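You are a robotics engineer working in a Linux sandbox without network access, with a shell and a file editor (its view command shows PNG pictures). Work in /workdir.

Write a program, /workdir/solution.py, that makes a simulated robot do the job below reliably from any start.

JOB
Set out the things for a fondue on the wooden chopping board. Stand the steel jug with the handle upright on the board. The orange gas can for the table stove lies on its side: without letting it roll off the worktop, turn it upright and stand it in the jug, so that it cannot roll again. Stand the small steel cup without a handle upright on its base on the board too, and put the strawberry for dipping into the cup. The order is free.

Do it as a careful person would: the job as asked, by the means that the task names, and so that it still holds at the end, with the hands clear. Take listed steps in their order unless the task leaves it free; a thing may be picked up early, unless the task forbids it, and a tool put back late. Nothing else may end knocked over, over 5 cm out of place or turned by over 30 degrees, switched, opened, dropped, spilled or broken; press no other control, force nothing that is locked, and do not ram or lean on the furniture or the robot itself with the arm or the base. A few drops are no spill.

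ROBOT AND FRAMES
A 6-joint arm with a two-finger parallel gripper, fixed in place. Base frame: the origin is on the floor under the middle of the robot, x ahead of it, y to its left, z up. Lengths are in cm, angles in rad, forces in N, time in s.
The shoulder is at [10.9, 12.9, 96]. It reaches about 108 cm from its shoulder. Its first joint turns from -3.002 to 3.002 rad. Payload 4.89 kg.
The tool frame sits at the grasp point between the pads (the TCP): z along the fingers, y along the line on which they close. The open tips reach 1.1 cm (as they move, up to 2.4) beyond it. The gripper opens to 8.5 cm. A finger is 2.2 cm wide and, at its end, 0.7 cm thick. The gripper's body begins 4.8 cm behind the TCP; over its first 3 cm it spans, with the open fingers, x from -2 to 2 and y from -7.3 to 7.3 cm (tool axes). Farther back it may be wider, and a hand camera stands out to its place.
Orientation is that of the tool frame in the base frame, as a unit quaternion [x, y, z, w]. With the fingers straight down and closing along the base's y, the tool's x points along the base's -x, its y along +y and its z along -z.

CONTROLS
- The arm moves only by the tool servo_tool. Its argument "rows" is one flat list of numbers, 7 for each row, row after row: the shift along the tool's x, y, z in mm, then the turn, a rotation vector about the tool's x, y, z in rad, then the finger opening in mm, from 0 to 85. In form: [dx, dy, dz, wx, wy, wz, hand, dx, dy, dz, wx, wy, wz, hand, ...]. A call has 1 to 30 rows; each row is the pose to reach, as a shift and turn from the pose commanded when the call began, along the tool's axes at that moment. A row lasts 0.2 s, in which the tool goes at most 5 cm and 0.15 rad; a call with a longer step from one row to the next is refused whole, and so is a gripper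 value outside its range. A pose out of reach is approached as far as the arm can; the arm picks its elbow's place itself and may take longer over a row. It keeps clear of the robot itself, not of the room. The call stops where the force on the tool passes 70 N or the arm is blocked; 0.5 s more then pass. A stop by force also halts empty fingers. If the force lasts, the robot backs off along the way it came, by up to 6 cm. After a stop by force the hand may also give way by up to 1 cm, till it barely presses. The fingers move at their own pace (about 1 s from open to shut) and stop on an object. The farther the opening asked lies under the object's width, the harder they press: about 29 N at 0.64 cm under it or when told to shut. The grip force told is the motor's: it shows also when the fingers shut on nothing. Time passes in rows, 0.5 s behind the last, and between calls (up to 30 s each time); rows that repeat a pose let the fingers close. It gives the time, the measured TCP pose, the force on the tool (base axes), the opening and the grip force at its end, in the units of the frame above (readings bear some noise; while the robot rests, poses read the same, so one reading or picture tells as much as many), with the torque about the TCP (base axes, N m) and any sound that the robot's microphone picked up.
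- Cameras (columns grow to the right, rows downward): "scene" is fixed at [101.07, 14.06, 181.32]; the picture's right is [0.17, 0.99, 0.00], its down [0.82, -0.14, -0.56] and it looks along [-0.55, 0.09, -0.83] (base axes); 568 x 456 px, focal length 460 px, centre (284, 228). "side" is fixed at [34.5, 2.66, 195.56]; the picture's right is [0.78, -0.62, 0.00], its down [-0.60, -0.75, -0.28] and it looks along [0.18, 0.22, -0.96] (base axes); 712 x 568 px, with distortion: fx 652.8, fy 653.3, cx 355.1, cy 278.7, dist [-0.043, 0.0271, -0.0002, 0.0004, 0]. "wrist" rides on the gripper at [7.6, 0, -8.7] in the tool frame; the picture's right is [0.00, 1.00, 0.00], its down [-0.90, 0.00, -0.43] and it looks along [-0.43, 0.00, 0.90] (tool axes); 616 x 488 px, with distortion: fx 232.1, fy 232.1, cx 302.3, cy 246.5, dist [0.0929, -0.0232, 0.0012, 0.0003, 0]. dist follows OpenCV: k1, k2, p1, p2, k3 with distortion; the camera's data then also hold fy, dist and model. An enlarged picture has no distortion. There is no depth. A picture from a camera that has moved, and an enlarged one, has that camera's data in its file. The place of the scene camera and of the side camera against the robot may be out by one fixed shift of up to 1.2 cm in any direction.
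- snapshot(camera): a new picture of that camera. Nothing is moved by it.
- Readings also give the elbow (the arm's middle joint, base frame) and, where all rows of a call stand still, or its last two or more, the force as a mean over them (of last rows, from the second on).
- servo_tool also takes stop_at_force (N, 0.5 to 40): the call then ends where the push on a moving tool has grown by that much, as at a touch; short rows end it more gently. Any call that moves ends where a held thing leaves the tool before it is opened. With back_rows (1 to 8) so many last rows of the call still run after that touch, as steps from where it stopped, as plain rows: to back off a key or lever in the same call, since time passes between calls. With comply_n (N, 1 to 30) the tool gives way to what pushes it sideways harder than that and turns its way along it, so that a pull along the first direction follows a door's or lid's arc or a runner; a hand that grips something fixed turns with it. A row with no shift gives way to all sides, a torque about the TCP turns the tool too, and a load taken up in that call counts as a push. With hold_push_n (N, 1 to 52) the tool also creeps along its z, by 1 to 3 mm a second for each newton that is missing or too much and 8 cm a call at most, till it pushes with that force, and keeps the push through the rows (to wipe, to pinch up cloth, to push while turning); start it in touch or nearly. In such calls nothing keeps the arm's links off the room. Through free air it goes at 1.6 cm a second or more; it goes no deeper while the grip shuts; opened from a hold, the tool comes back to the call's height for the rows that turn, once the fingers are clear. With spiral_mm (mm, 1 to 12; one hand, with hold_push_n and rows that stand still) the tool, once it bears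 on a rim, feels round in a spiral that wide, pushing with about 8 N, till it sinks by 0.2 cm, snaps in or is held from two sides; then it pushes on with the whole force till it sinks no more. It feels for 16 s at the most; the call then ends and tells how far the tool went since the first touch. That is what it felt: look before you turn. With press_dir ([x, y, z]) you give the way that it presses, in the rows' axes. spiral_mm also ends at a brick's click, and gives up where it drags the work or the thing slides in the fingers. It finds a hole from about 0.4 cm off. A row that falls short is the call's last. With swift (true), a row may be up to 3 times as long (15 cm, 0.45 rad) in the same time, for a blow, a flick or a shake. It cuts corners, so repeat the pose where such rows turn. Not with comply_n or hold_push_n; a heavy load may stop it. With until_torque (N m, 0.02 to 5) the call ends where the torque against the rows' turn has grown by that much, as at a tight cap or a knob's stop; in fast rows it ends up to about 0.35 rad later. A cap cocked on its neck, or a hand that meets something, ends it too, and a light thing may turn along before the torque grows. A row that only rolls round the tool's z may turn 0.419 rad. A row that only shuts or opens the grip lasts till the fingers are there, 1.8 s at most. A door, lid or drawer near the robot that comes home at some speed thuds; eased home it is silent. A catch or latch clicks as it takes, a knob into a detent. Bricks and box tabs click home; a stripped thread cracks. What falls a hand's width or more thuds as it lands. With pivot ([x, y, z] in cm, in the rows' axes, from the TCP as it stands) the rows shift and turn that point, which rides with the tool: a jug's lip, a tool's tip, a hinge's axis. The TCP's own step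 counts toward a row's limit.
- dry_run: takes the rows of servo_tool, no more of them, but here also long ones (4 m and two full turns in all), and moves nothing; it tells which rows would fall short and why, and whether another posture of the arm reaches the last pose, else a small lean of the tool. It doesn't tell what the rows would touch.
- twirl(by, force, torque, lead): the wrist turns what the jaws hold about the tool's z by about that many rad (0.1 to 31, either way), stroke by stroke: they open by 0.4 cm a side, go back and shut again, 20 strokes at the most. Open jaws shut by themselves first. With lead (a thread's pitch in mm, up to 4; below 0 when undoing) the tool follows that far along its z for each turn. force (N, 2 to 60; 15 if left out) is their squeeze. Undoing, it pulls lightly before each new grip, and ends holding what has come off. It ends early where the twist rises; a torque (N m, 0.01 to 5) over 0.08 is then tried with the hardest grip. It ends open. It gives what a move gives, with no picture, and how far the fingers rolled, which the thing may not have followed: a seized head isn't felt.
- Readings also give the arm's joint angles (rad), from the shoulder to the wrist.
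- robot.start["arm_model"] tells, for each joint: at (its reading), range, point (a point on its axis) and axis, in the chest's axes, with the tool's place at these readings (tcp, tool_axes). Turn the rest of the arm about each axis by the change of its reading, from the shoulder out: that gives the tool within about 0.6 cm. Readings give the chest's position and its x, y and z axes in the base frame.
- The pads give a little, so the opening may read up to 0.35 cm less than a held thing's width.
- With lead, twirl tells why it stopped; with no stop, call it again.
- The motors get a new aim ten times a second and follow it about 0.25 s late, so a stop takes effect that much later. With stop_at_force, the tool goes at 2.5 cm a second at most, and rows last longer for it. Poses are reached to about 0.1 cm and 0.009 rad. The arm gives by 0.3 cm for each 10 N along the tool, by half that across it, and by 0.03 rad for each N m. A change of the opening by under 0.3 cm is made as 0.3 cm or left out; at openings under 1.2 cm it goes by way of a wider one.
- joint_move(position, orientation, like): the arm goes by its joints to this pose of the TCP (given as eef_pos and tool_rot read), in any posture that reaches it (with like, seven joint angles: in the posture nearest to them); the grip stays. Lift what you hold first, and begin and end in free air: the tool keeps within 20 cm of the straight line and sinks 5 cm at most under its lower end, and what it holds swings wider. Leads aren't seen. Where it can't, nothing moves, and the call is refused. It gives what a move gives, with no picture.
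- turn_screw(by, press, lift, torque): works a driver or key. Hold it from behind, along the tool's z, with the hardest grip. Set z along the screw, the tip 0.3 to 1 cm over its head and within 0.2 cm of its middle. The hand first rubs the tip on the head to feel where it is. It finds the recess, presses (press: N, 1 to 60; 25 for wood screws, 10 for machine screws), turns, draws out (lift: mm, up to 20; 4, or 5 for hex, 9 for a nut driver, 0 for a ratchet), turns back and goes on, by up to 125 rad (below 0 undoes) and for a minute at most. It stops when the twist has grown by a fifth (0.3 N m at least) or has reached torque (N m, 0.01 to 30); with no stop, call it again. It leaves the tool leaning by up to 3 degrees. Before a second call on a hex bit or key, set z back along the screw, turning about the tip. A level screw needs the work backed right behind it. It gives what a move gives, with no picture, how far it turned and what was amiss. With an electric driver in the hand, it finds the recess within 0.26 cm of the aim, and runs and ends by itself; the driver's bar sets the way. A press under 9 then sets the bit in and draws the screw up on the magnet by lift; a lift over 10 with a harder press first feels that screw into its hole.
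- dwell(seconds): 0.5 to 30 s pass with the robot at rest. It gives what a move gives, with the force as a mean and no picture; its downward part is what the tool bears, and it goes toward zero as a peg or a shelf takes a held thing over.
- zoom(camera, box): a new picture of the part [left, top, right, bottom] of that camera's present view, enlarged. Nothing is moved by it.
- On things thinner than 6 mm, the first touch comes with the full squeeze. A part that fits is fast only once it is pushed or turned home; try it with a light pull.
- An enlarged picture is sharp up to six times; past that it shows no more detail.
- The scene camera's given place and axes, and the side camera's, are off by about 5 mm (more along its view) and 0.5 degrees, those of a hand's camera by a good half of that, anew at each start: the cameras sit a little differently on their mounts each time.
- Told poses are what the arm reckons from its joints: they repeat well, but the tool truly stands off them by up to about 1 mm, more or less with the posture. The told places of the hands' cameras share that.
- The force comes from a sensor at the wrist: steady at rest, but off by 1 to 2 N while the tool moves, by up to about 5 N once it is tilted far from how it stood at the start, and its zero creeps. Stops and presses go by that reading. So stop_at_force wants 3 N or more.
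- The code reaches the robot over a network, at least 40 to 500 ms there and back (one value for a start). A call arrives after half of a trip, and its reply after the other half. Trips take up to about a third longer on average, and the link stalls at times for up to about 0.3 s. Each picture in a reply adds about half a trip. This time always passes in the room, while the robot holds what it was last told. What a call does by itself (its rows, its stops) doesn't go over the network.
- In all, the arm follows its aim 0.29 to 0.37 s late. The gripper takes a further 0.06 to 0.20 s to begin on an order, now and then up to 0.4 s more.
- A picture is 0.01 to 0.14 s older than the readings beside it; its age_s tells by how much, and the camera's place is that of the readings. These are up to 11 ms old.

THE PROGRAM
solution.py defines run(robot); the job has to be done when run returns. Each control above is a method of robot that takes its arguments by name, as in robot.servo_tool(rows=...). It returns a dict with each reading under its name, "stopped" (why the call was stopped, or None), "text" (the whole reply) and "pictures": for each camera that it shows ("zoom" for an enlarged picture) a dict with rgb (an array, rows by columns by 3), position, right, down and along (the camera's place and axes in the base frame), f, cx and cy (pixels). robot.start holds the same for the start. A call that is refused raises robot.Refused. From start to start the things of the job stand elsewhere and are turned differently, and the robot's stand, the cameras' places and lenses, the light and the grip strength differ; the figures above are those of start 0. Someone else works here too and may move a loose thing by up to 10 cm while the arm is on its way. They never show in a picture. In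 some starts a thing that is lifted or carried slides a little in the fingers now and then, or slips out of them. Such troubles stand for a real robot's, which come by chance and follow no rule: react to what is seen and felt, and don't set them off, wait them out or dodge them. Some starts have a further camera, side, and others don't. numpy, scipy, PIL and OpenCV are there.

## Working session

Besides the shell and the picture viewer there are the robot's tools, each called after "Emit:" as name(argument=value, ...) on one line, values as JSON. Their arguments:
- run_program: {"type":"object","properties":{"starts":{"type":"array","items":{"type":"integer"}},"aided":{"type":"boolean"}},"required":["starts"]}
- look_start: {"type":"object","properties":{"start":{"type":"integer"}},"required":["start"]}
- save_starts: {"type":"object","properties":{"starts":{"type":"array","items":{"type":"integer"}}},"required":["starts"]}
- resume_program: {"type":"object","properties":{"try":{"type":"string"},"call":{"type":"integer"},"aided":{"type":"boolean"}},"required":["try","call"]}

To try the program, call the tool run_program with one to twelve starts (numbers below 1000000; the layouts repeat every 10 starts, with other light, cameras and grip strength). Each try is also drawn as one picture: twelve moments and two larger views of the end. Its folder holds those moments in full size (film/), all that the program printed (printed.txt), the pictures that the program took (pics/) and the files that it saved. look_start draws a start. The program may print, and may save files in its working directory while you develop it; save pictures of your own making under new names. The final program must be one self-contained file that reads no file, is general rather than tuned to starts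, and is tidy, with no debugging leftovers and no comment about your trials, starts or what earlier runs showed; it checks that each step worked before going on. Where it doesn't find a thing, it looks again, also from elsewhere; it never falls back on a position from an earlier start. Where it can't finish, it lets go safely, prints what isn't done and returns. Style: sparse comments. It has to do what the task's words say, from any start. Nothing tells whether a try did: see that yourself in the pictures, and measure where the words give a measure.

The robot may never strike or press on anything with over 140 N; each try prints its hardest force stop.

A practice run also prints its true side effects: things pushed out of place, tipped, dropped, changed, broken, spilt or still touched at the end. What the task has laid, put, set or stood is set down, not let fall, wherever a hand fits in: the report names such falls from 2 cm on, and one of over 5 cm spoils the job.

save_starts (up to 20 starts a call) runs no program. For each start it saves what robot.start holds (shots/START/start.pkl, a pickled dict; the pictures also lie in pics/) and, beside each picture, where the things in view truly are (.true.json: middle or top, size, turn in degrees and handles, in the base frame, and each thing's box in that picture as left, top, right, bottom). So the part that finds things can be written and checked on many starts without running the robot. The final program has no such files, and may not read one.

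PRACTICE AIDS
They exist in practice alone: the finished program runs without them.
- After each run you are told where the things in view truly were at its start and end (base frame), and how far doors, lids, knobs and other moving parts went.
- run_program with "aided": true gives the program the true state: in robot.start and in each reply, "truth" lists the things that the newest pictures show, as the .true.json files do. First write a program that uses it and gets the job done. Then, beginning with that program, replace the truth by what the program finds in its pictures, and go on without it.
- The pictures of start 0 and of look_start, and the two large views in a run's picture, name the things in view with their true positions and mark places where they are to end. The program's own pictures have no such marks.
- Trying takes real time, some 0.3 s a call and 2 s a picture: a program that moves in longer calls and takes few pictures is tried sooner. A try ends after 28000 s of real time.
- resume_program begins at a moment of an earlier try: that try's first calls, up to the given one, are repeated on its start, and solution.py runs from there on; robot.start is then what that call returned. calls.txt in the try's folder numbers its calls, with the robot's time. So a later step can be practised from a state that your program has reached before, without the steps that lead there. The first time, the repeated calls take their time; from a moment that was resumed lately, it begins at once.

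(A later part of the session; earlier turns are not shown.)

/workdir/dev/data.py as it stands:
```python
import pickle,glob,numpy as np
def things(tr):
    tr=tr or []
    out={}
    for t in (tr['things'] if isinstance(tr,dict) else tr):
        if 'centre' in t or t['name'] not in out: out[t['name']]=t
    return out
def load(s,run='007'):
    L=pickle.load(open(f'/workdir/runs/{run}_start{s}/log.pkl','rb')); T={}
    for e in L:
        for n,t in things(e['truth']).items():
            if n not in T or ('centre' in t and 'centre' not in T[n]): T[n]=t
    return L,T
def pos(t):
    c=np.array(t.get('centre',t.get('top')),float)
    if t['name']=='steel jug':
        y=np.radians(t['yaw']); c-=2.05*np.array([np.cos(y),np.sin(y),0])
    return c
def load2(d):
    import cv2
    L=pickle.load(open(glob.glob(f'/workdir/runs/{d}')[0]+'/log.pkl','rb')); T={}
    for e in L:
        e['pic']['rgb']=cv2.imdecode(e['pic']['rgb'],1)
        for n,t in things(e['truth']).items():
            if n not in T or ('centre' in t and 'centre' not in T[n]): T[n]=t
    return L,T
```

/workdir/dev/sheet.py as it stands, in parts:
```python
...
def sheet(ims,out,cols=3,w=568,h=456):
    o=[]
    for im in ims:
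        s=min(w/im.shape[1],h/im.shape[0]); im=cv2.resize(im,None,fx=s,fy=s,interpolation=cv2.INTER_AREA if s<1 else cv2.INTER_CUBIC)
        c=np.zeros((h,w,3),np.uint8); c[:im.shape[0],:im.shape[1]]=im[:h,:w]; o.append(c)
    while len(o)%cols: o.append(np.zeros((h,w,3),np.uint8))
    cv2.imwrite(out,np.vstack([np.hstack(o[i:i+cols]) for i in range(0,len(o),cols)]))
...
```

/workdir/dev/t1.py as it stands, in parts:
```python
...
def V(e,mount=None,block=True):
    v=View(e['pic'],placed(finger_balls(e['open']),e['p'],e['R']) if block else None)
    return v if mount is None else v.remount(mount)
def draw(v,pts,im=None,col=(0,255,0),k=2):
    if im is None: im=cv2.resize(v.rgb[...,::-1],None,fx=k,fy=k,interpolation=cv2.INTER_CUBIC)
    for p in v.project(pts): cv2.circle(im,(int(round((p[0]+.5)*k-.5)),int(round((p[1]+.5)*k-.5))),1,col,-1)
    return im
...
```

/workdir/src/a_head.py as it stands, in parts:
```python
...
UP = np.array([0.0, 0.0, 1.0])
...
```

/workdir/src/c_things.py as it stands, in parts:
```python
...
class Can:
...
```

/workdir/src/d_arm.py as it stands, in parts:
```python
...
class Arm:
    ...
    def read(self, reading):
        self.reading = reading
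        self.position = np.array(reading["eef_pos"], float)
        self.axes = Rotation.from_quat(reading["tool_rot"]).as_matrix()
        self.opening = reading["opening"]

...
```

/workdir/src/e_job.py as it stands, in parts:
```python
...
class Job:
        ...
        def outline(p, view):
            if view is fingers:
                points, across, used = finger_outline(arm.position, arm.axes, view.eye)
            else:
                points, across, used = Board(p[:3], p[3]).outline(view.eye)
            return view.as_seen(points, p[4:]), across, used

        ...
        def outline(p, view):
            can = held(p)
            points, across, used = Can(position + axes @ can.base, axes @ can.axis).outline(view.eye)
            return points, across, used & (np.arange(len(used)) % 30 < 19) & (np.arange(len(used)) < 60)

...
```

Emit:
run_program(starts=[42,43,44,45,46,47,48,49], aided=true)

```text
start 42: the program ran to its end; ended at 250 s after 144 calls; force stops 0; side effects: none; picture: runs/026_start42/film.png
truly, at the start (base frame, cm): steel jug middle [58.6, 46.9, 96.5], turned 80.0 degrees; chopping board top [28.2, 38.4, 92.9], turned -50.0 degrees; butane cartridge middle [49.5, 65.0, 93.7], turned 45.0 degrees; jug top [58.2, 44.9, 90.9], turned 80.0 degrees; steel cup middle [73.7, 16.3, 94.4], turned 73.0 degrees; strawberry middle [55.1, 25.1, 91.5], turned -73.0 degrees; chopping board middle [28.2, 38.4, 91.7], turned -50.0 degrees
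truly, at the end (base frame, cm): steel jug middle [30.6, 45.9, 99.0], turned 109.0 degrees; chopping board top [28.2, 38.4, 92.9], turned -50.0 degrees; butane cartridge middle [31.3, 44.1, 102.6], turned 41.0 degrees; jug top [31.3, 44.0, 93.4], turned 109.0 degrees; steel cup middle [36.0, 29.2, 96.9], turned 74.0 degrees; strawberry middle [36.2, 29.0, 94.4], turned -57.0 degrees; chopping board middle [28.2, 38.4, 91.7], turned -50.0 degrees
truly, parts that move: top island spatula drawer slides from 0 (shut) to 610 (open) mm: 0 at the start, 0 to 0 on the way, 0 at the end

start 43: the program ran to its end; ended at 325 s after 151 calls; force stops 0; side effects: none; picture: runs/026_start43/film.png
truly, at the start (base frame, cm): steel jug middle [73.8, 30.3, 96.5], turned -144.0 degrees; chopping board top [31.1, 35.9, 92.9], turned -43.0 degrees; butane cartridge middle [51.3, 46.1, 93.7], turned 45.0 degrees; jug top [75.5, 31.6, 90.9], turned -144.0 degrees; steel cup middle [83.3, 20.3, 94.4], turned 148.0 degrees; strawberry middle [57.7, 5.8, 91.5], turned 125.0 degrees
truly, at the end (base frame, cm): steel jug middle [31.7, 42.0, 99.0], turned -173.0 degrees; chopping board top [31.1, 35.9, 92.9], turned -43.0 degrees; butane cartridge middle [33.7, 42.4, 102.6], turned 165.0 degrees; jug top [33.8, 42.2, 93.4], turned -173.0 degrees; steel cup middle [40.4, 27.3, 96.9], turned 147.0 degrees; strawberry middle [40.0, 27.2, 94.4], turned 147.0 degrees; chopping board middle [31.1, 35.9, 91.7], turned -43.0 degrees
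truly, parts that move: top island spatula drawer slides from 0 (shut) to 610 (open) mm: 0 at the start, 0 to 0 on the way, 0 at the end

start 44: the program ran to its end; ended at 739 s after 368 calls; force stops 0; side effects: none; picture: runs/026_start44/film.png
truly, at the start (base frame, cm): steel jug middle [71.6, 21.6, 96.5], turned 141.0 degrees; chopping board top [33.0, 36.4, 92.9], turned -33.0 degrees; butane cartridge middle [52.9, 54.6, 93.7], turned 45.0 degrees; jug top [73.2, 20.3, 90.9], turned 141.0 degrees; steel cup middle [66.4, 8.6, 94.4], turned 126.0 degrees; strawberry middle [50.1, -2.8, 91.5], turned -125.0 degrees; chopping board middle [33.0, 36.4, 91.7], turned -33.0 degrees
truly, at the end (base frame, cm): steel jug middle [32.7, 44.0, 99.0], turned 140.0 degrees; chopping board top [33.0, 36.4, 92.9], turned -33.0 degrees; butane cartridge middle [34.4, 42.7, 102.6], turned 105.0 degrees; jug top [34.3, 42.6, 93.4], turned 140.0 degrees; steel cup middle [51.8, 33.9, 96.9], turned 125.0 degrees; strawberry middle [52.1, 33.8, 94.4], turned -95.0 degrees
truly, parts that move: top island spatula drawer slides from 0 (shut) to 610 (open) mm: 0 at the start, 0 to 0 on the way, 0 at the end
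Setback: the can is out of sight.
Setback: the can is out of sight.
Setback: the hand did not get over the cup.
Setback: the can is out of sight.
Setback: the can is out of sight.
Setback: the can is out of sight.
Setback: the can is out of sight.
Setback: the can is out of sight.
Setback: the can is out of sight.
Not done: the gas can is not standing in the jug.

start 45: the program ran to its end; ended at 291 s after 152 calls; force stops 0; side effects: none; picture: runs/026_start45/film.png
truly, at the start (base frame, cm): steel jug middle [71.7, 30.7, 96.5], turned 45.0 degrees; chopping board top [32.4, 37.3, 92.9], turned 130.0 degrees; butane cartridge middle [49.5, 55.6, 93.7], turned 45.0 degrees; jug top [70.2, 29.2, 90.9], turned 45.0 degrees; steel cup middle [71.8, -0.7, 94.4], turned -58.0 degrees; strawberry middle [60.8, -2.9, 91.5], turned -92.0 degrees
truly, at the end (base frame, cm): steel jug middle [34.2, 44.3, 99.0], turned 132.0 degrees; chopping board top [32.4, 37.3, 92.9], turned 130.0 degrees; butane cartridge middle [35.7, 42.9, 102.6], turned 105.0 degrees; jug top [35.6, 42.8, 93.4], turned 132.0 degrees; steel cup middle [40.3, 28.0, 96.9], turned 4.0 degrees; strawberry middle [40.6, 27.9, 94.4], turned -69.0 degrees; chopping board middle [32.4, 37.3, 91.7], turned 130.0 degrees; sesame oil bottle middle [66.0, 50.4, 102.0], turned -106.0 degrees
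truly, parts that move: top island spatula drawer slides from 0 (shut) to 610 (open) mm: 0 at the start, 0 to 0 on the way, 0 at the end

start 46: the program ran to its end; ended at 275 s after 151 calls; force stops 0; side effects: none; picture: runs/026_start46/film.png
truly, at the start (base frame, cm): steel jug middle [89.5, 29.4, 96.5], turned 45.0 degrees; chopping board top [44.9, 37.1, 92.9], turned -18.0 degrees; butane cartridge middle [67.4, 54.3, 93.7], turned 45.0 degrees; jug top [88.0, 27.9, 90.9], turned 45.0 degrees; steel cup middle [88.7, 8.3, 94.4], turned 59.0 degrees; strawberry middle [67.7, 7.1, 91.5], turned -89.0 degrees
truly, at the end (base frame, cm): steel jug middle [44.0, 45.3, 99.0], turned 101.0 degrees; chopping board top [44.9, 37.1, 92.9], turned -18.0 degrees; butane cartridge middle [44.4, 43.3, 102.6], turned 145.0 degrees; jug top [44.4, 43.2, 93.4], turned 101.0 degrees; steel cup middle [56.4, 33.5, 96.9], turned 58.0 degrees; strawberry middle [56.6, 33.4, 94.4], turned -72.0 degrees; chopping board middle [44.9, 37.1, 91.7], turned -18.0 degrees; sesame oil bottle middle [83.8, 49.1, 102.0], turned -106.0 degrees
truly, parts that move: top island spatula drawer slides from 0 (shut) to 610 (open) mm: 0 at the start, 0 to 0 on the way, 0 at the end
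Setback: no room to grasp the can.

start 47: the program crashed; ended at 565 s after 271 calls; force stops 8, the hardest at 84 N; side effects: jug tipped; picture: runs/026_start47/film.png
truly, at the start (base frame, cm): steel jug middle [83.4, 10.7, 96.5], turned -144.0 degrees; chopping board top [40.9, 36.5, 92.9], turned 136.0 degrees; butane cartridge middle [50.1, 56.1, 93.7], turned 45.0 degrees; jug top [85.1, 12.0, 90.9], turned -144.0 degrees; steel cup middle [67.0, 11.6, 94.4], turned -37.0 degrees; strawberry middle [50.7, 9.6, 91.5], turned 131.0 degrees; chopping board middle [40.9, 36.5, 91.7], turned 136.0 degrees; sesame oil bottle middle [66.5, 51.0, 102.0], turned -106.0 degrees
truly, at the end (base frame, cm): steel jug middle [96.3, 14.1, 92.8], turned -67.0 degrees; chopping board top [40.9, 36.5, 92.9], turned 136.0 degrees; butane cartridge middle [50.1, 56.1, 93.7], turned 45.0 degrees; jug top [97.1, 19.7, 94.6], turned -67.0 degrees; steel cup middle [49.4, 28.2, 96.9], turned -50.0 degrees; strawberry middle [49.2, 27.6, 94.4], turned 156.0 degrees; sea salt canister middle [89.2, 31.2, 96.5], turned -106.0 degrees
truly, parts that move: top island spatula drawer slides from 0 (shut) to 610 (open) mm: 0 at the start, 0 to 0 on the way, 0 at the end
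Setback: stopped in row 7: the force on the tool passed its limit at 72 N (the readings are from after the stop); the commanded pose is now the measured one.
Setback: stopped in row 7: the force on the tool passed its limit at 84 N (the readings are from after the stop); the commanded pose is now the measured one.
Setback: stopped in row 7: the force on the tool passed its limit at 84 N (the readings are from after the stop); the commanded pose is now the measured one.
Setback: stopped in row 7: the force on the tool passed its limit at 73 N (the readings are from after the stop); the commanded pose is now the measured one.
Traceback (most recent call last):
  File "solution.py", line 1760, in run
    try: _run(_Robot(robot))
         ~~~~^^^^^^^^^^^^^^^
  File "solution.py", line 1707, in run
    job.carry_out()
    ~~~~~~~~~~~~~^^
  File "solution.py", line 1800, in _co
    _carry(self)
    ~~~~~~^^^^^^
  File "solution.py", line 1687, in carry_out
    steps[name]()
    ~~~~~~~~~~~^^
  File "solution.py", line 1674, in <lambda>
    steps = {"jug": lambda: self.place_vessel("jug"), "can": self.place_can,
                            ~~~~~~~~~~~~~~~~~^^^^^^^
  File "solution.py", line 1471, in place_vessel
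    grasp = self.home_in(name)
  File "solution.py", line 1738, in g
    try: r = f(s, *a, **k)
             ~^^^^^^^^^^^^
  File "solution.py", line 1306, in home_in
    self.travel(goal)
    ~~~~~~~~~~~^^^^^^
  File "solution.py", line 1738, in g
    try: r = f(s, *a, **k)
             ~^^^^^^^^^^^^
  File "solution.py", line 1111, in travel
    slipped = self.arm.move(*self.route(goal), step=4.0 if self.load is None else 1.5)
  File "solution.py", line 972, in move
    stopped = self.servo(part, **options)
  File "solution.py", line 959, in servo
    self.read(self.robot.servo_tool(rows=np.vstack([rows, rows[-1]]).ravel().tolist(), **options))
              ~~~~~~~~~~~~~~~~~~~~~^^^^^^^^^^^^^^^^^^^^^^^^^^^^^^^^^^^^^^^^^^^^^^^^^^^^^^^^^^^^^^
  File "solution.py", line 1724, in call
    if s.n > 400 or _tm.time() - s.t0 > 1900: raise RuntimeError('watchdog')
                                              ^^^^^^^^^^^^^^^^^^^^^^^^^^^^^^
RuntimeError: watchdog

start 48: the program ran to its end; ended at 538 s after 296 calls; force stops 0; side effects: none; picture: runs/026_start48/film.png
truly, at the start (base frame, cm): steel jug middle [63.7, 29.8, 96.5], turned 45.0 degrees; chopping board top [30.0, 33.0, 92.9], turned -37.0 degrees; butane cartridge middle [41.6, 54.7, 93.7], turned 45.0 degrees; jug top [62.3, 28.4, 90.9], turned 45.0 degrees; steel cup middle [67.2, 13.6, 94.4], turned -10.0 degrees; strawberry middle [53.1, -5.4, 91.5], turned 46.0 degrees; sea salt canister middle [80.7, 29.8, 96.5], turned -106.0 degrees
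truly, at the end (base frame, cm): steel jug middle [32.7, 39.4, 99.0], turned -12.0 degrees; chopping board top [30.0, 33.0, 92.9], turned -37.0 degrees; butane cartridge middle [30.6, 39.3, 102.6], turned 30.0 degrees; jug top [30.6, 39.8, 93.4], turned -12.0 degrees; steel cup middle [39.9, 25.5, 96.9], turned -7.0 degrees; strawberry middle [40.3, 25.7, 94.4], turned 75.0 degrees; sesame oil bottle middle [58.0, 49.6, 102.0], turned -106.0 degrees; steel mixing bowl middle [45.3, 68.0, 94.3], turned -45.0 degrees; soy sauce bottle middle [68.6, 47.5, 100.5], turned -100.0 degrees
Setback: the can is out of sight.
Setback: the can is out of sight.
Setback: the can is out of sight.
Setback: the can is out of sight.
Setback: the can is out of sight.
Setback: the can is out of sight.
Setback: the can is out of sight.
Setback: the can is out of sight.
Not done: the gas can is not standing in the jug.

start 49: the program ran to its end; ended at 323 s after 169 calls; force stops 0; side effects: none; picture: runs/026_start49/film.png
truly, at the start (base frame, cm): steel jug middle [88.5, 16.0, 96.5], turned -26.0 degrees; chopping board top [40.8, 34.7, 92.9], turned -22.0 degrees; butane cartridge middle [61.5, 60.5, 93.7], turned 45.0 degrees; jug top [86.7, 16.9, 90.9], turned -26.0 degrees; steel cup middle [67.7, 4.9, 94.4], turned -47.0 degrees; strawberry middle [78.9, -7.2, 91.5], turned -70.0 degrees
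truly, at the end (base frame, cm): steel jug middle [36.5, 40.6, 99.0], turned -118.0 degrees; chopping board top [40.8, 34.7, 92.9], turned -22.0 degrees; butane cartridge middle [37.4, 42.4, 102.6], turned 91.0 degrees; jug top [37.5, 42.4, 93.4], turned -118.0 degrees; steel cup middle [48.9, 37.8, 96.9], turned -51.0 degrees; strawberry middle [49.1, 37.6, 94.4], turned -68.0 degrees; chopping board middle [40.8, 34.7, 91.7], turned -22.0 degrees
truly, parts that move: top island spatula drawer slides from 0 (shut) to 610 (open) mm: 0 at the start, 0 to 0 on the way, 0 at the end
Setback: the can is not in the fingers.
```

```bash
cd /workdir; grep -v "fit " runs/026_start47/log.txt | grep -v "^< travel None\|^> sight\|^> holds\|134.9\|135.\|< holds\|snapshot" | cut -c1-240 | sed -n 20,130p
```

```text
  #23 servo_tool 9  t 36.0 [82.38, 21.34, 113.23] op 8.53 0.1 F [0.0, -0.3, 0.0]  
< sight (1.0678770403995435, V([85.66 19.14 90.47] h216))
> travel [82.42, 22.38, 106.67, 0.79, 0.0] [w95 c8]
  #25 servo_tool 3  t 37.5 [82.47, 22.39, 106.66] op 8.53 0.1 F [0.0, 0.1, 0.2]  
< sight (0.05341692617943112, V([85.68 19.15 90.52] h216))
  #27 servo_tool 2  t 38.9 [82.43, 22.39, 106.71] op 3.24 0.1 F [0.0, 0.4, 0.1]  
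  #28 servo_tool 2  t 40.0 [82.43, 22.38, 106.71] op 3.24 0.0 F [-0.11, 0.18, 0.0]  
  #29 servo_tool 14 5 t 43.4 [82.43, 22.35, 100.53] op 3.24 0.1 F [0.1, 0.0, 0.2]  
< home_in Grasp(pose=array([ 82.44,  22.38, 100.52,   0.79,   0.  ]), opening=3.2, widths=(0.15, 1.7), depth=4.7, way=array([0., 0., 1.]), final=True, push=None)
  #31 servo_tool 2  t 45.2 [82.46, 22.33, 100.75] op 0.47 28.9 F [0.94, -0.46, 2.81]  
> take jug [w125 c8]
  #32 servo_tool 8  t 47.7 [84.22, 20.58, 105.5] op 0.47 28.4 F [-0.1, -0.2, -0.9]  
  #33 servo_tool 2  t 48.8 [84.27, 20.62, 105.73] op 0.47 28.6 F [0.1, 0.0, -1.0]  
< take None
  #34 servo_tool 25  t 54.7 [78.27, 20.34, 110.94] op 0.47 28.2 F [-1.4, -2.7, 0.0]  
  #35 servo_tool 12  t 57.8 [78.25, 20.68, 101.21] op 0.47 28.3 F [-2.3, -2.6, 1.3]  
  #36 servo_tool 2  t 59.2 [78.25, 20.66, 101.22] op 3.2 0.1 F [-2.3, -2.73, 2.22]  
  #37 servo_tool 8  t 61.5 [78.2, 14.81, 104.99] op 3.2 0.0 F [-2.8, -2.2, 1.7]  
> recover [w169 c8]
  #38 servo_tool 20 8 t 66.2 [78.27, 14.78, 114.46] op 3.2 0.1 F [-2.5, -2.5, 1.6]  
< recover None
  #45 servo_tool 7  t 78.4 [74.6, 14.02, 134.86] op 8.5 0.1 F [-0.4, 1.2, 0.2]  
> take_stock [w281 c8]
< take_stock ({'jug': Tipped(shape=Shape(rim=4.65, foot=4.15, height=12.0), centre=array([95.75, 14.24, 94.89]), axis=array([-0.08, -1.  ,  0.05]), roll=np.float64(-0.5345962575105562)), 'can': Can(base=array([43.58, 62.72, 93.65]), axis=ar
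> home_in jug [w301 c28]
> travel [90.58, 5.29, 106.38, 1.49, 0.75] [w301 c28]
  #53 servo_tool 21  t 110.8 [90.42, 5.33, 106.08] op 8.5 0.0 F [-1.8, -1.7, 1.6]  
  #54 servo_tool 2  t 111.9 [90.55, 5.25, 106.39] op 8.5 0.0 F [-1.9, -2.0, 1.3]  
< sight (0.22966532515879937, Tipped(shape=Shape(rim=4.65, foot=4.15, height=12.0), centre=array([95.91, 14.4 , 94.84]), axis=array([-0.03, -1.  ,  0.04]), roll=np.float64(-0.5345962575105562)))
> travel [91.17, 5.17, 99.74, 1.54, 0.76] [w388 c30]
  #56 servo_tool 5  t 115.3 [91.23, 5.19, 99.74] op 8.5 0.0 F [-2.1, -2.3, 1.7]  
< sight (0.3774414125352244, Tipped(shape=Shape(rim=4.65, foot=4.15, height=12.0), centre=array([96.01, 14.75, 94.75]), axis=array([-0.06, -1.  ,  0.04]), roll=np.float64(-0.5345962575105562)))
> travel [91.02, 5.63, 99.61, 1.51, 0.76] [w401 c31]
  #58 servo_tool 3  t 117.8 [91.02, 5.62, 99.59] op 8.5 0.0 F [-1.6, -2.2, 1.3]  
< sight (0.16662611635831195, Tipped(shape=Shape(rim=4.65, foot=4.15, height=12.0), centre=array([96.14, 14.85, 94.69]), axis=array([-0.08, -1.  ,  0.04]), roll=np.float64(-0.5345962575105562)))
  #60 servo_tool 2  t 120.9 [90.9, 5.82, 99.54] op 3.17 0.0 F [-2.0, -2.0, 1.4]  
  #61 servo_tool 2  t 122.0 [90.9, 5.83, 99.54] op 3.17 0.1 F [-2.04, -1.8, 1.38]  
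  #62 servo_tool 13 5 t 125.2 [91.4, 9.89, 95.19] op 3.17 0.9 F [-1.4, -2.7, 1.3]  
  #64 servo_tool 3  t 127.7 [90.91, 5.79, 99.53] op 3.17 0.2 F [-1.8, -1.9, 1.1]  
< sight (0.2585304495696319, Tipped(shape=Shape(rim=4.65, foot=4.15, height=12.0), centre=array([96.39, 14.9 , 94.65]), axis=array([-0.09, -0.99,  0.04]), roll=np.float64(-0.5345962575105562)))
  #66 servo_tool 2  t 130.2 [91.08, 5.95, 99.52] op 3.17 0.1 F [-1.9, -1.7, 1.0]  
  #67 servo_tool 2  t 131.3 [91.08, 5.94, 99.53] op 3.17 0.1 F [-1.75, -1.65, 0.99]  
  #68 servo_tool 14 5 t 134.8 [91.48, 9.88, 95.29] op 3.17 0.2 F [-1.2, -2.4, 0.4] stopped in row 14: the force on the tool 
  #69 servo_tool 3  t 136.0 [91.02, 5.91, 99.5] op 3.17 0.1 F [-2.3, -1.8, 1.0]  
< sight (0.09789531643081831, Tipped(shape=Shape(rim=4.65, foot=4.15, height=12.0), centre=array([96.47, 14.94, 94.63]), axis=array([-0.09, -1.  ,  0.04]), roll=np.float64(-0.5345962575105562)))
  #71 servo_tool 2  t 138.6 [91.25, 5.95, 99.49] op 3.17 0.2 F [-1.9, -1.5, 1.4]  
  #72 servo_tool 2  t 139.7 [91.25, 5.95, 99.51] op 3.17 0.2 F [-1.83, -1.7, 1.31]  
  #73 servo_tool 14 5 t 143.2 [91.63, 9.98, 95.13] op 3.2 0.7 F [-1.1, -4.6, 1.5]  
< home_in Grasp(pose=array([91.57, 10.1 , 95.12,  1.48,  0.76]), opening=3.2, widths=(0.15, 1.7), depth=4.5, way=array([-0.06, -0.69,  0.72]), final=True, push=None)
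  #75 servo_tool 2  t 146.1 [91.53, 9.96, 94.95] op 1.48 29.6 F [-1.03, -6.25, 1.06]  
> take jug [w507 c38]
  #76 servo_tool 7  t 148.3 [91.32, 9.45, 96.36] op 1.37 26.7 F [3.8, -5.7, -3.5] stopped in row 7: the force on the tool  
< take SETBACK stopped in row 7: the force on the tool passed its limit at 72 N (the readings are from after the stop); the commanded pose is now the measured one
> recover [w513 c38]
> travel [91.53, 9.96, 99.95, 1.47, 0.77] [w513 c38]
  #77 servo_tool 5  t 150.0 [91.22, 9.5, 96.34] op 1.33 27.7 F [4.1, -5.2, -3.6] stopped in row 5: the force on the tool  
< travel SETBACK stopped in row 5: the force on the tool passed its limit at 73 N (the readings are from after the stop); the commanded pose is now the measured one
< recover SETBACK stopped in row 5: the force on the tool passed its limit at 73 N (the readings are from after the stop); the commanded pose is now the measured one
  #78 servo_tool 15 4.5 t 151.3 [91.03, 9.51, 96.21] op 1.37 27.7 F [0.7, -3.2, 2.3] stopped in row 4: the force on the tool  
> let_go [-0.05, -0.72, 0.7] [w520 c38]
  #79 servo_tool 2  t 152.8 [91.01, 9.52, 96.21] op 3.24 0.0 F [-1.52, -2.01, 1.49]  
  #80 servo_tool 7  t 154.8 [90.75, 5.23, 100.42] op 3.24 0.0 F [-2.2, -1.8, 1.1]  
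< let_go None
> recover [w535 c38]
  #81 servo_tool 22 8 t 159.9 [90.72, 5.24, 110.68] op 3.24 0.0 F [-1.9, -2.0, 0.9]  
< recover None
  #89 servo_tool 7  t 172.1 [72.08, 0.06, 134.86] op 8.53 0.0 F [-0.7, 1.2, 0.3]  
  #93 servo_tool 9  t 177.3 [51.47, 47.71, 134.82] op 8.53 0.0 F [-0.3, 0.1, 0.7]  
  #94 servo_tool 2  t 178.3 [51.55, 47.77, 134.89] op 8.53 0.1 F [-0.7, -0.1, 0.4]  
> take_stock [w613 c38]
< take_stock ({'jug': Tipped(shape=Shape(rim=4.65, foot=4.15, height=12.0), centre=array([95.71, 14.24, 94.86]), axis=array([-0.14, -0.99,  0.05]), roll=np.float64(-0.5345962575105562)), 'can': Can(base=array([43.59, 62.7 , 93.66]), axis=ar
> home_in jug [w633 c58]
> travel [89.97, 5.62, 106.32, -1.71, -0.75] [w634 c58]
  #96 servo_tool 25  t 204.3 [90.01, 5.55, 106.57] op 8.53 0.1 F [-2.5, -1.4, 1.5]  
  #97 servo_tool 2  t 205.3 [89.97, 5.7, 106.32] op 8.53 0.0 F [-2.0, -1.6, 1.5]  
< sight (0.08424776627407124, Tipped(shape=Shape(rim=4.65, foot=4.15, height=12.0), centre=array([95.8 , 14.23, 94.87]), axis=array([-0.13, -0.99,  0.05]), roll=np.float64(-0.5345962575105562)))
> travel [90.17, 5.55, 99.84, -1.7, -0.75] [w724 c60]
  #99 servo_tool 5  t 209.1 [90.13, 5.51, 99.81] op 8.53 0.0 F [-2.4, -1.9, 1.6]  
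< sight (0.09088767539032619, Tipped(shape=Shape(rim=4.65, foot=4.15, height=12.0), centre=array([95.87, 14.19, 94.86]), axis=array([-0.12, -0.99,  0.05]), roll=np.float64(-0.5345962575105562)))
  #101 servo_tool 2  t 212.7 [90.28, 5.43, 99.85] op 3.17 0.0 F [-1.9, -1.8, 1.5]  
  #102 servo_tool 2  t 213.8 [90.28, 5.43, 99.85] op 3.17 0.0 F [-1.92, -1.73, 1.48]  
  #103 servo_tool 14 5 t 217.2 [90.86, 9.52, 95.44] op 3.17 0.0 F [-1.8, -1.5, 1.8]  
< home_in Grasp(pose=array([90.8 ,  9.51, 95.44, -1.69, -0.75]), opening=3.2, widths=(0.15, 1.7), depth=4.5, way=array([-0.08, -0.67,  0.73]), final=True, push=None)
  #105 servo_tool 2  t 220.5 [90.91, 9.45, 95.39] op 1.01 31.5 F [0.09, -2.84, 1.3]  
> take jug [w778 c64]
  #106 servo_tool 7  t 222.8 [90.89, 9.37, 95.89] op 0.86 30.6 F [0.4, -3.9, -3.7] stopped in row 7: the force on the tool  
< take SETBACK stopped in row 7: the force on the tool passed its limit at 84 N (the readings are from after the stop); the commanded pose is now the measured one
> recover [w783 c64]
> travel [90.91, 9.45, 100.39, -1.7, -0.75] [w783 c64]
  #107 servo_tool 4  t 224.6 [90.93, 9.37, 95.94] op 0.86 31.4 F [-0.6, -4.0, -5.0] stopped in row 4: the force on the tool  
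< travel SETBACK stopped in row 4: the force on the tool passed its limit at 83 N (the readings are from after the stop); the commanded pose is now the measured one
< recover SETBACK stopped in row 4: the force on the tool passed its limit at 83 N (the readings are from after the stop); the commanded pose is now the measured one
  #108 servo_tool 13 4.5 t 225.8 [90.84, 9.28, 95.77] op 0.86 30.9 F [-2.7, -2.8, 0.0] stopped in row 3: the force on the tool  
> let_go [-0.07, -0.68, 0.73] [w789 c64]
  #109 servo_tool 2  t 227.3 [90.97, 9.33, 95.79] op 3.2 0.1 F [-2.45, -1.88, 1.15]  
  #110 servo_tool 7  t 229.4 [90.51, 5.23, 100.18] op 3.2 0.1 F [-2.3, -1.3, 1.3]  
< let_go None
> recover [w802 c64]
  #111 servo_tool 25 8 t 235.1 [90.44, 5.24, 111.92] op 3.2 0.0 F [-1.9, -1.7, 1.6]  
  #112 servo_tool 3 8 t 236.3 [90.46, 5.2, 112.96] op 3.2 0.1 F [-1.7, -1.8, 1.1]  
< recover None
  #113 servo_tool 25  t 242.2 [35.33, 37.76, 134.63] op 8.53 0.0 F [0.0, 0.3, -0.1]  
  #125 servo_tool 9  t 256.1 [47.78, 53.69, 134.89] op 8.53 0.0 F [-0.1, -0.1, 0.6]  
> take_stock [w887 c64]
< take_stock ({'jug': Tipped(shape=Shape(rim=4.65, foot=4.15, height=12.0), centre=array([95.83, 14.23, 94.87]), axis=array([-0.14, -0.99,  0.05]), roll=np.float64(-0.5345962575105562)), 'can': Can(base=array([43.56, 62.71, 93.66]), axis=ar
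> home_in cup [w907 c84]
> travel [66.91, 11.07, 107.35, 0.26, 0.0] [w907 c84]
  #127 servo_tool 15  t 279.5 [66.77, 11.1, 107.13] op 8.53 0.0 F [-0.4, 0.5, 0.1]  
  #128 servo_tool 2  t 280.6 [66.86, 11.1, 107.33] op 8.53 0.1 F [-0.4, 0.8, 0.2]  
< sight (0.028743596301068562, V([66.92 11.07 90.42] hNone))
> travel [66.92, 11.07, 100.82, 0.26, 0.0] [w975 c84]
```

View /workdir/runs/026_start47/film.png

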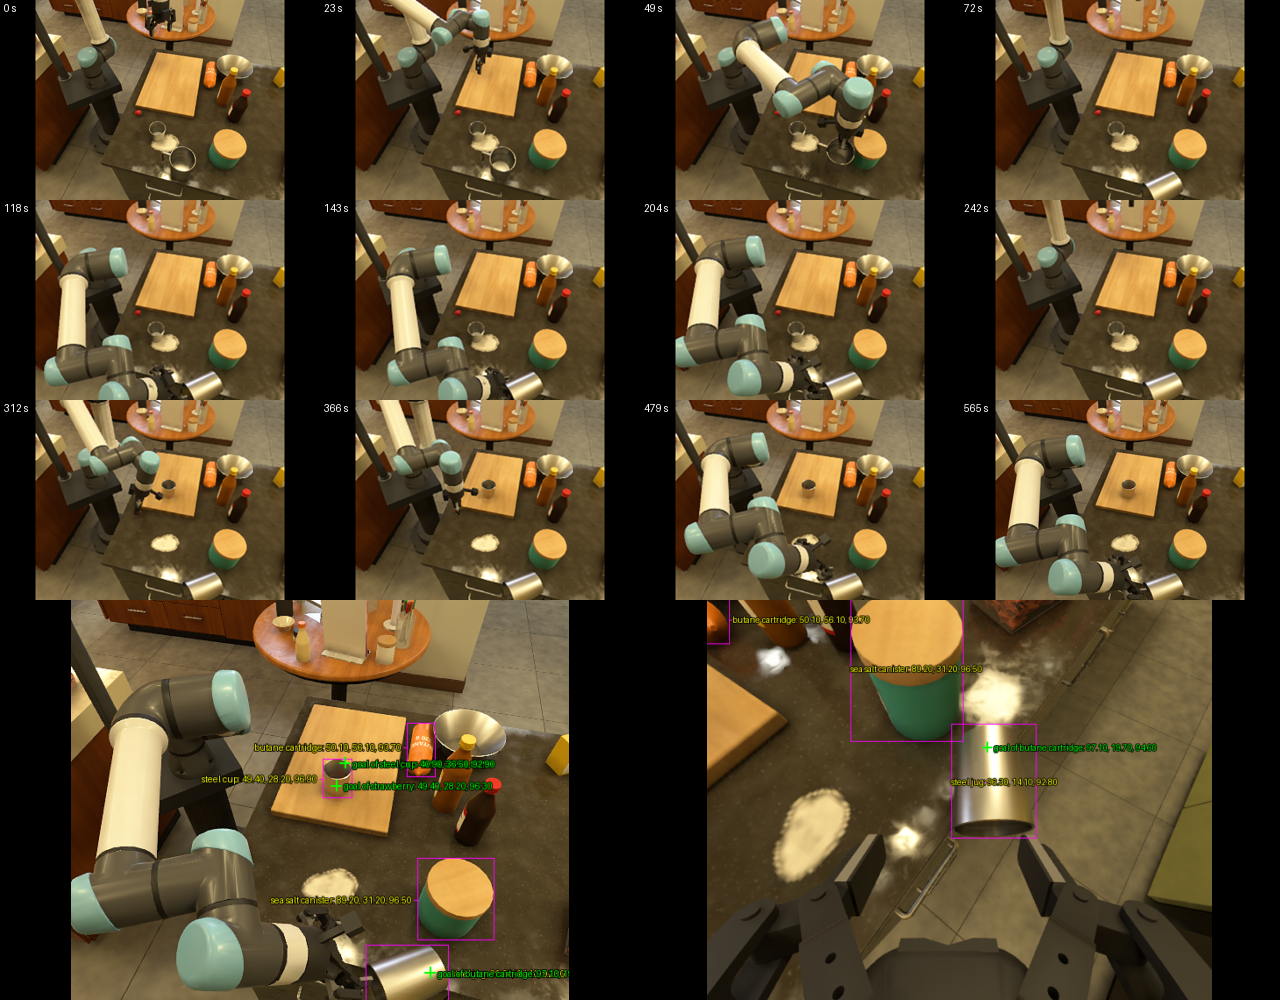

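```bash
cd /workdir; grep -v "fit " runs/026_start48/log.txt | grep -v "^< travel None\|^> sight\|^> holds\|134.9\|135.\|< holds\|servo" | cut -c1-240 | sed -n '/> review/,$p' | head -30; grep -A12 "home_in can" runs/026_start48/log.txt | sed -n 28,60p | cut -c1-200;  grep -v "fit " runs/026_start44/log.txt | grep -v "^< travel None\|^> sight\|^> holds\|134.9\|135.\|< holds\|servo" | cut -c1-240 | sed -n '/> put_into_cup/,$p' | head -40
```

```text
> review jug can [w302 c12]
> travel [31.59, 40.62, 124.34, 1.01, 0.0] [w302 c12]
  #61 snapshot pic 18
< sight (0.9084278884985846, V([30.58 40.05 92.88] h348))
< sight (0.40067241836508355, Can(base=array([30.73, 39.49, 93.04]), axis=array([0., 0., 1.])))
< review None
> home_in can [w315 c12]
> travel [30.74, 33.52, 117.2, 1.57, 1.02] [w315 c12]
  #63 snapshot pic 19
< sight (None, Can(base=array([30.73, 39.49, 93.04]), axis=array([0., 0., 1.])))
< home_in SETBACK the can is out of sight
> recover [w327 c13]
< recover None
> travel [26.79, 45.48, 134.84, 1.14, 0.0] [w330 c13]
  #66 snapshot pic 20
> travel [45.17, 31.09, 134.84, 0.67, 0.0] [w339 c13]
  #69 snapshot pic 21
> travel [55.01, 9.93, 134.84, 0.2, 0.0] [w348 c13]
  #71 snapshot pic 22
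> travel [74.61, 13.91, 134.84, 0.2, 0.25] [w354 c13]
  #73 snapshot pic 23
> travel [60.83, 43.53, 134.84, 0.67, 0.25] [w360 c13]
  #75 snapshot pic 24
> travel [35.1, 63.67, 134.84, 1.14, 0.25] [w367 c13]
  #77 snapshot pic 25
> take_stock [w375 c13]
< take_stock ({'jug': V([30.65 39.93 92.9 ] h348), 'can': Can(base=array([30.67, 39.43, 93.04]), axis=array([0., 0., 1.])), 'cup': V([67.25 13.71 90.36] hNone), 'berry': Berry(centre=array([53.16, -5.04, 91.74]), angle=np.float64(-0.7377280
> home_in can [w379 c17]
> travel [30.68, 33.47, 117.2, 1.57, 1.02] [w380 c18]
  #79 snapshot pic 26
--
> home_in can [w379 c17]
> travel [30.68, 33.47, 117.2, 1.57, 1.02] [w380 c18]
  #78 servo_tool 11  t 162.7 [30.74, 33.5, 117.15] op 8.52 0.0 F [-1.7, 2.5, 0.5]  
< travel None
> sight can [w392 c18]
  #79 snapshot pic 26
     fit redness [33.43, 59.35, 93.54, -0.02, 0.0] 0.23
     fit redness [31.37, 59.6, 93.54, 3.04, 0.0] 0.19
     fit redness [30.79, 57.84, -0.0, -0.01] 0.27
     fit redness [19.49, 41.06, 96.0, 0.93, -0.0] 0.56
     fit redness [19.61, 41.19, 96.02, 4.07, -0.0] 0.43
     fit redness [26.5, 42.91, 96.03, 2.64, 0.0] 0.19
     fit redness [29.33, 41.21, 96.01, 5.8, 0.0] 0.25
--
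> home_in can [w686 c25]
> travel [30.68, 33.55, 117.2, 1.57, 1.02] [w687 c26]
  #163 servo_tool 13  t 301.7 [30.69, 33.6, 117.25] op 8.48 0.2 F [-1.2, 1.6, 0.6]  
< travel None
> sight can [w693 c26]
  #164 snapshot pic 51
     fit redness [33.42, 59.73, 93.54, -0.02, 0.0] 0.22
     fit redness [31.45, 59.57, 93.54, 3.11, 0.0] 0.22
     fit redness [26.78, 60.02, 93.54, 0.0, 0.0] 0.0
     fit redness [25.58, 60.02, 93.54, 3.14, 0.0] 0.0
     fit redness [30.05, 59.63, -0.0, -0.0] 0.37
     fit redness [33.47, 42.79, 96.04, 0.19, 0.0] 0.23
     fit redness [31.48, 42.47, 96.02, 3.38, 0.0] 0.24
--
> home_in can [w739 c32]
> travel [30.72, 33.48, 117.2, 1.57, 1.02] [w740 c33]
  #179 servo_tool 11  t 332.1 [30.66, 33.56, 117.13] op 8.48 0.1 F [-1.1, 2.2, 0.9]  
< travel None
> put_into_cup [w656 c26]
> travel [43.13, 29.92, 107.55, 0.15, 0.0] [w656 c26]
  #138 snapshot pic 45
  #139 snapshot pic 46
< sight (0.035346874222423455, V([43.15 29.94 92.92] hNone))
> travel [43.15, 29.94, 105.07, 0.15, 0.0] [w682 c26]
  #141 snapshot pic 47
  #142 snapshot pic 48
< sight (None, V([43.15 29.94 92.92] hNone))
> travel [43.15, 29.94, 110.07, 0.15, 0.0] [w693 c26]
  #144 snapshot pic 49
  #145 snapshot pic 50
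< sight (None, V([43.15 29.94 92.92] hNone))
> travel [43.15, 29.94, 115.07, 0.15, 0.0] [w703 c26]
  #147 snapshot pic 51
  #148 snapshot pic 52
< sight (None, V([43.15 29.94 92.92] hNone))
> travel [43.15, 29.94, 119.07, 0.15, 0.0] [w712 c26]
  #150 snapshot pic 53
  #151 snapshot pic 54
< sight (None, V([43.15 29.94 92.92] hNone))
> travel [43.15, 29.94, 119.07, 0.15, 0.0] [w723 c26]
  #153 snapshot pic 55
  #154 snapshot pic 56
< sight (None, V([43.15 29.94 92.92] hNone))
> travel [43.15, 29.94, 119.07, 0.15, 0.0] [w732 c27]
  #156 snapshot pic 57
  #157 snapshot pic 58
< sight (None, V([43.15 29.94 92.92] hNone))
< put_into_cup SETBACK the hand did not get over the cup
> recover [w742 c27]
  #158 snapshot pic 59
> travel [49.78, -2.58, 98.67, -0.37, -0.0] [w745 c27]
  #161 snapshot pic 60
> let_go [0.0, 0.0, 1.0] [w781 c27]
< let_go None
< recover None
  #169 snapshot pic 61
  #171 snapshot pic 62
  #173 snapshot pic 63
```

```bash
cd /workdir; cat > dev/h13.py <<'E'
exec(open('dev/t1.py').read())
L,T=load2('026_start44'); ims=[L[i]['pic']['rgb'][...,::-1].copy() for i in (46,48,54)]
L,T=load2('026_start48'); 
for i in (19,):
    v=V(L[i],L[i]['mount']); c=Can(np.array([30.73,39.49,93.04]),UP); p,_,u=c.outline(v.eye,92.9+12); ims.append(draw(v,p[u]))
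sheet(ims,'v/a.png',2,616,488)
E
python3 dev/h13.py
```

```text
(no output)
```

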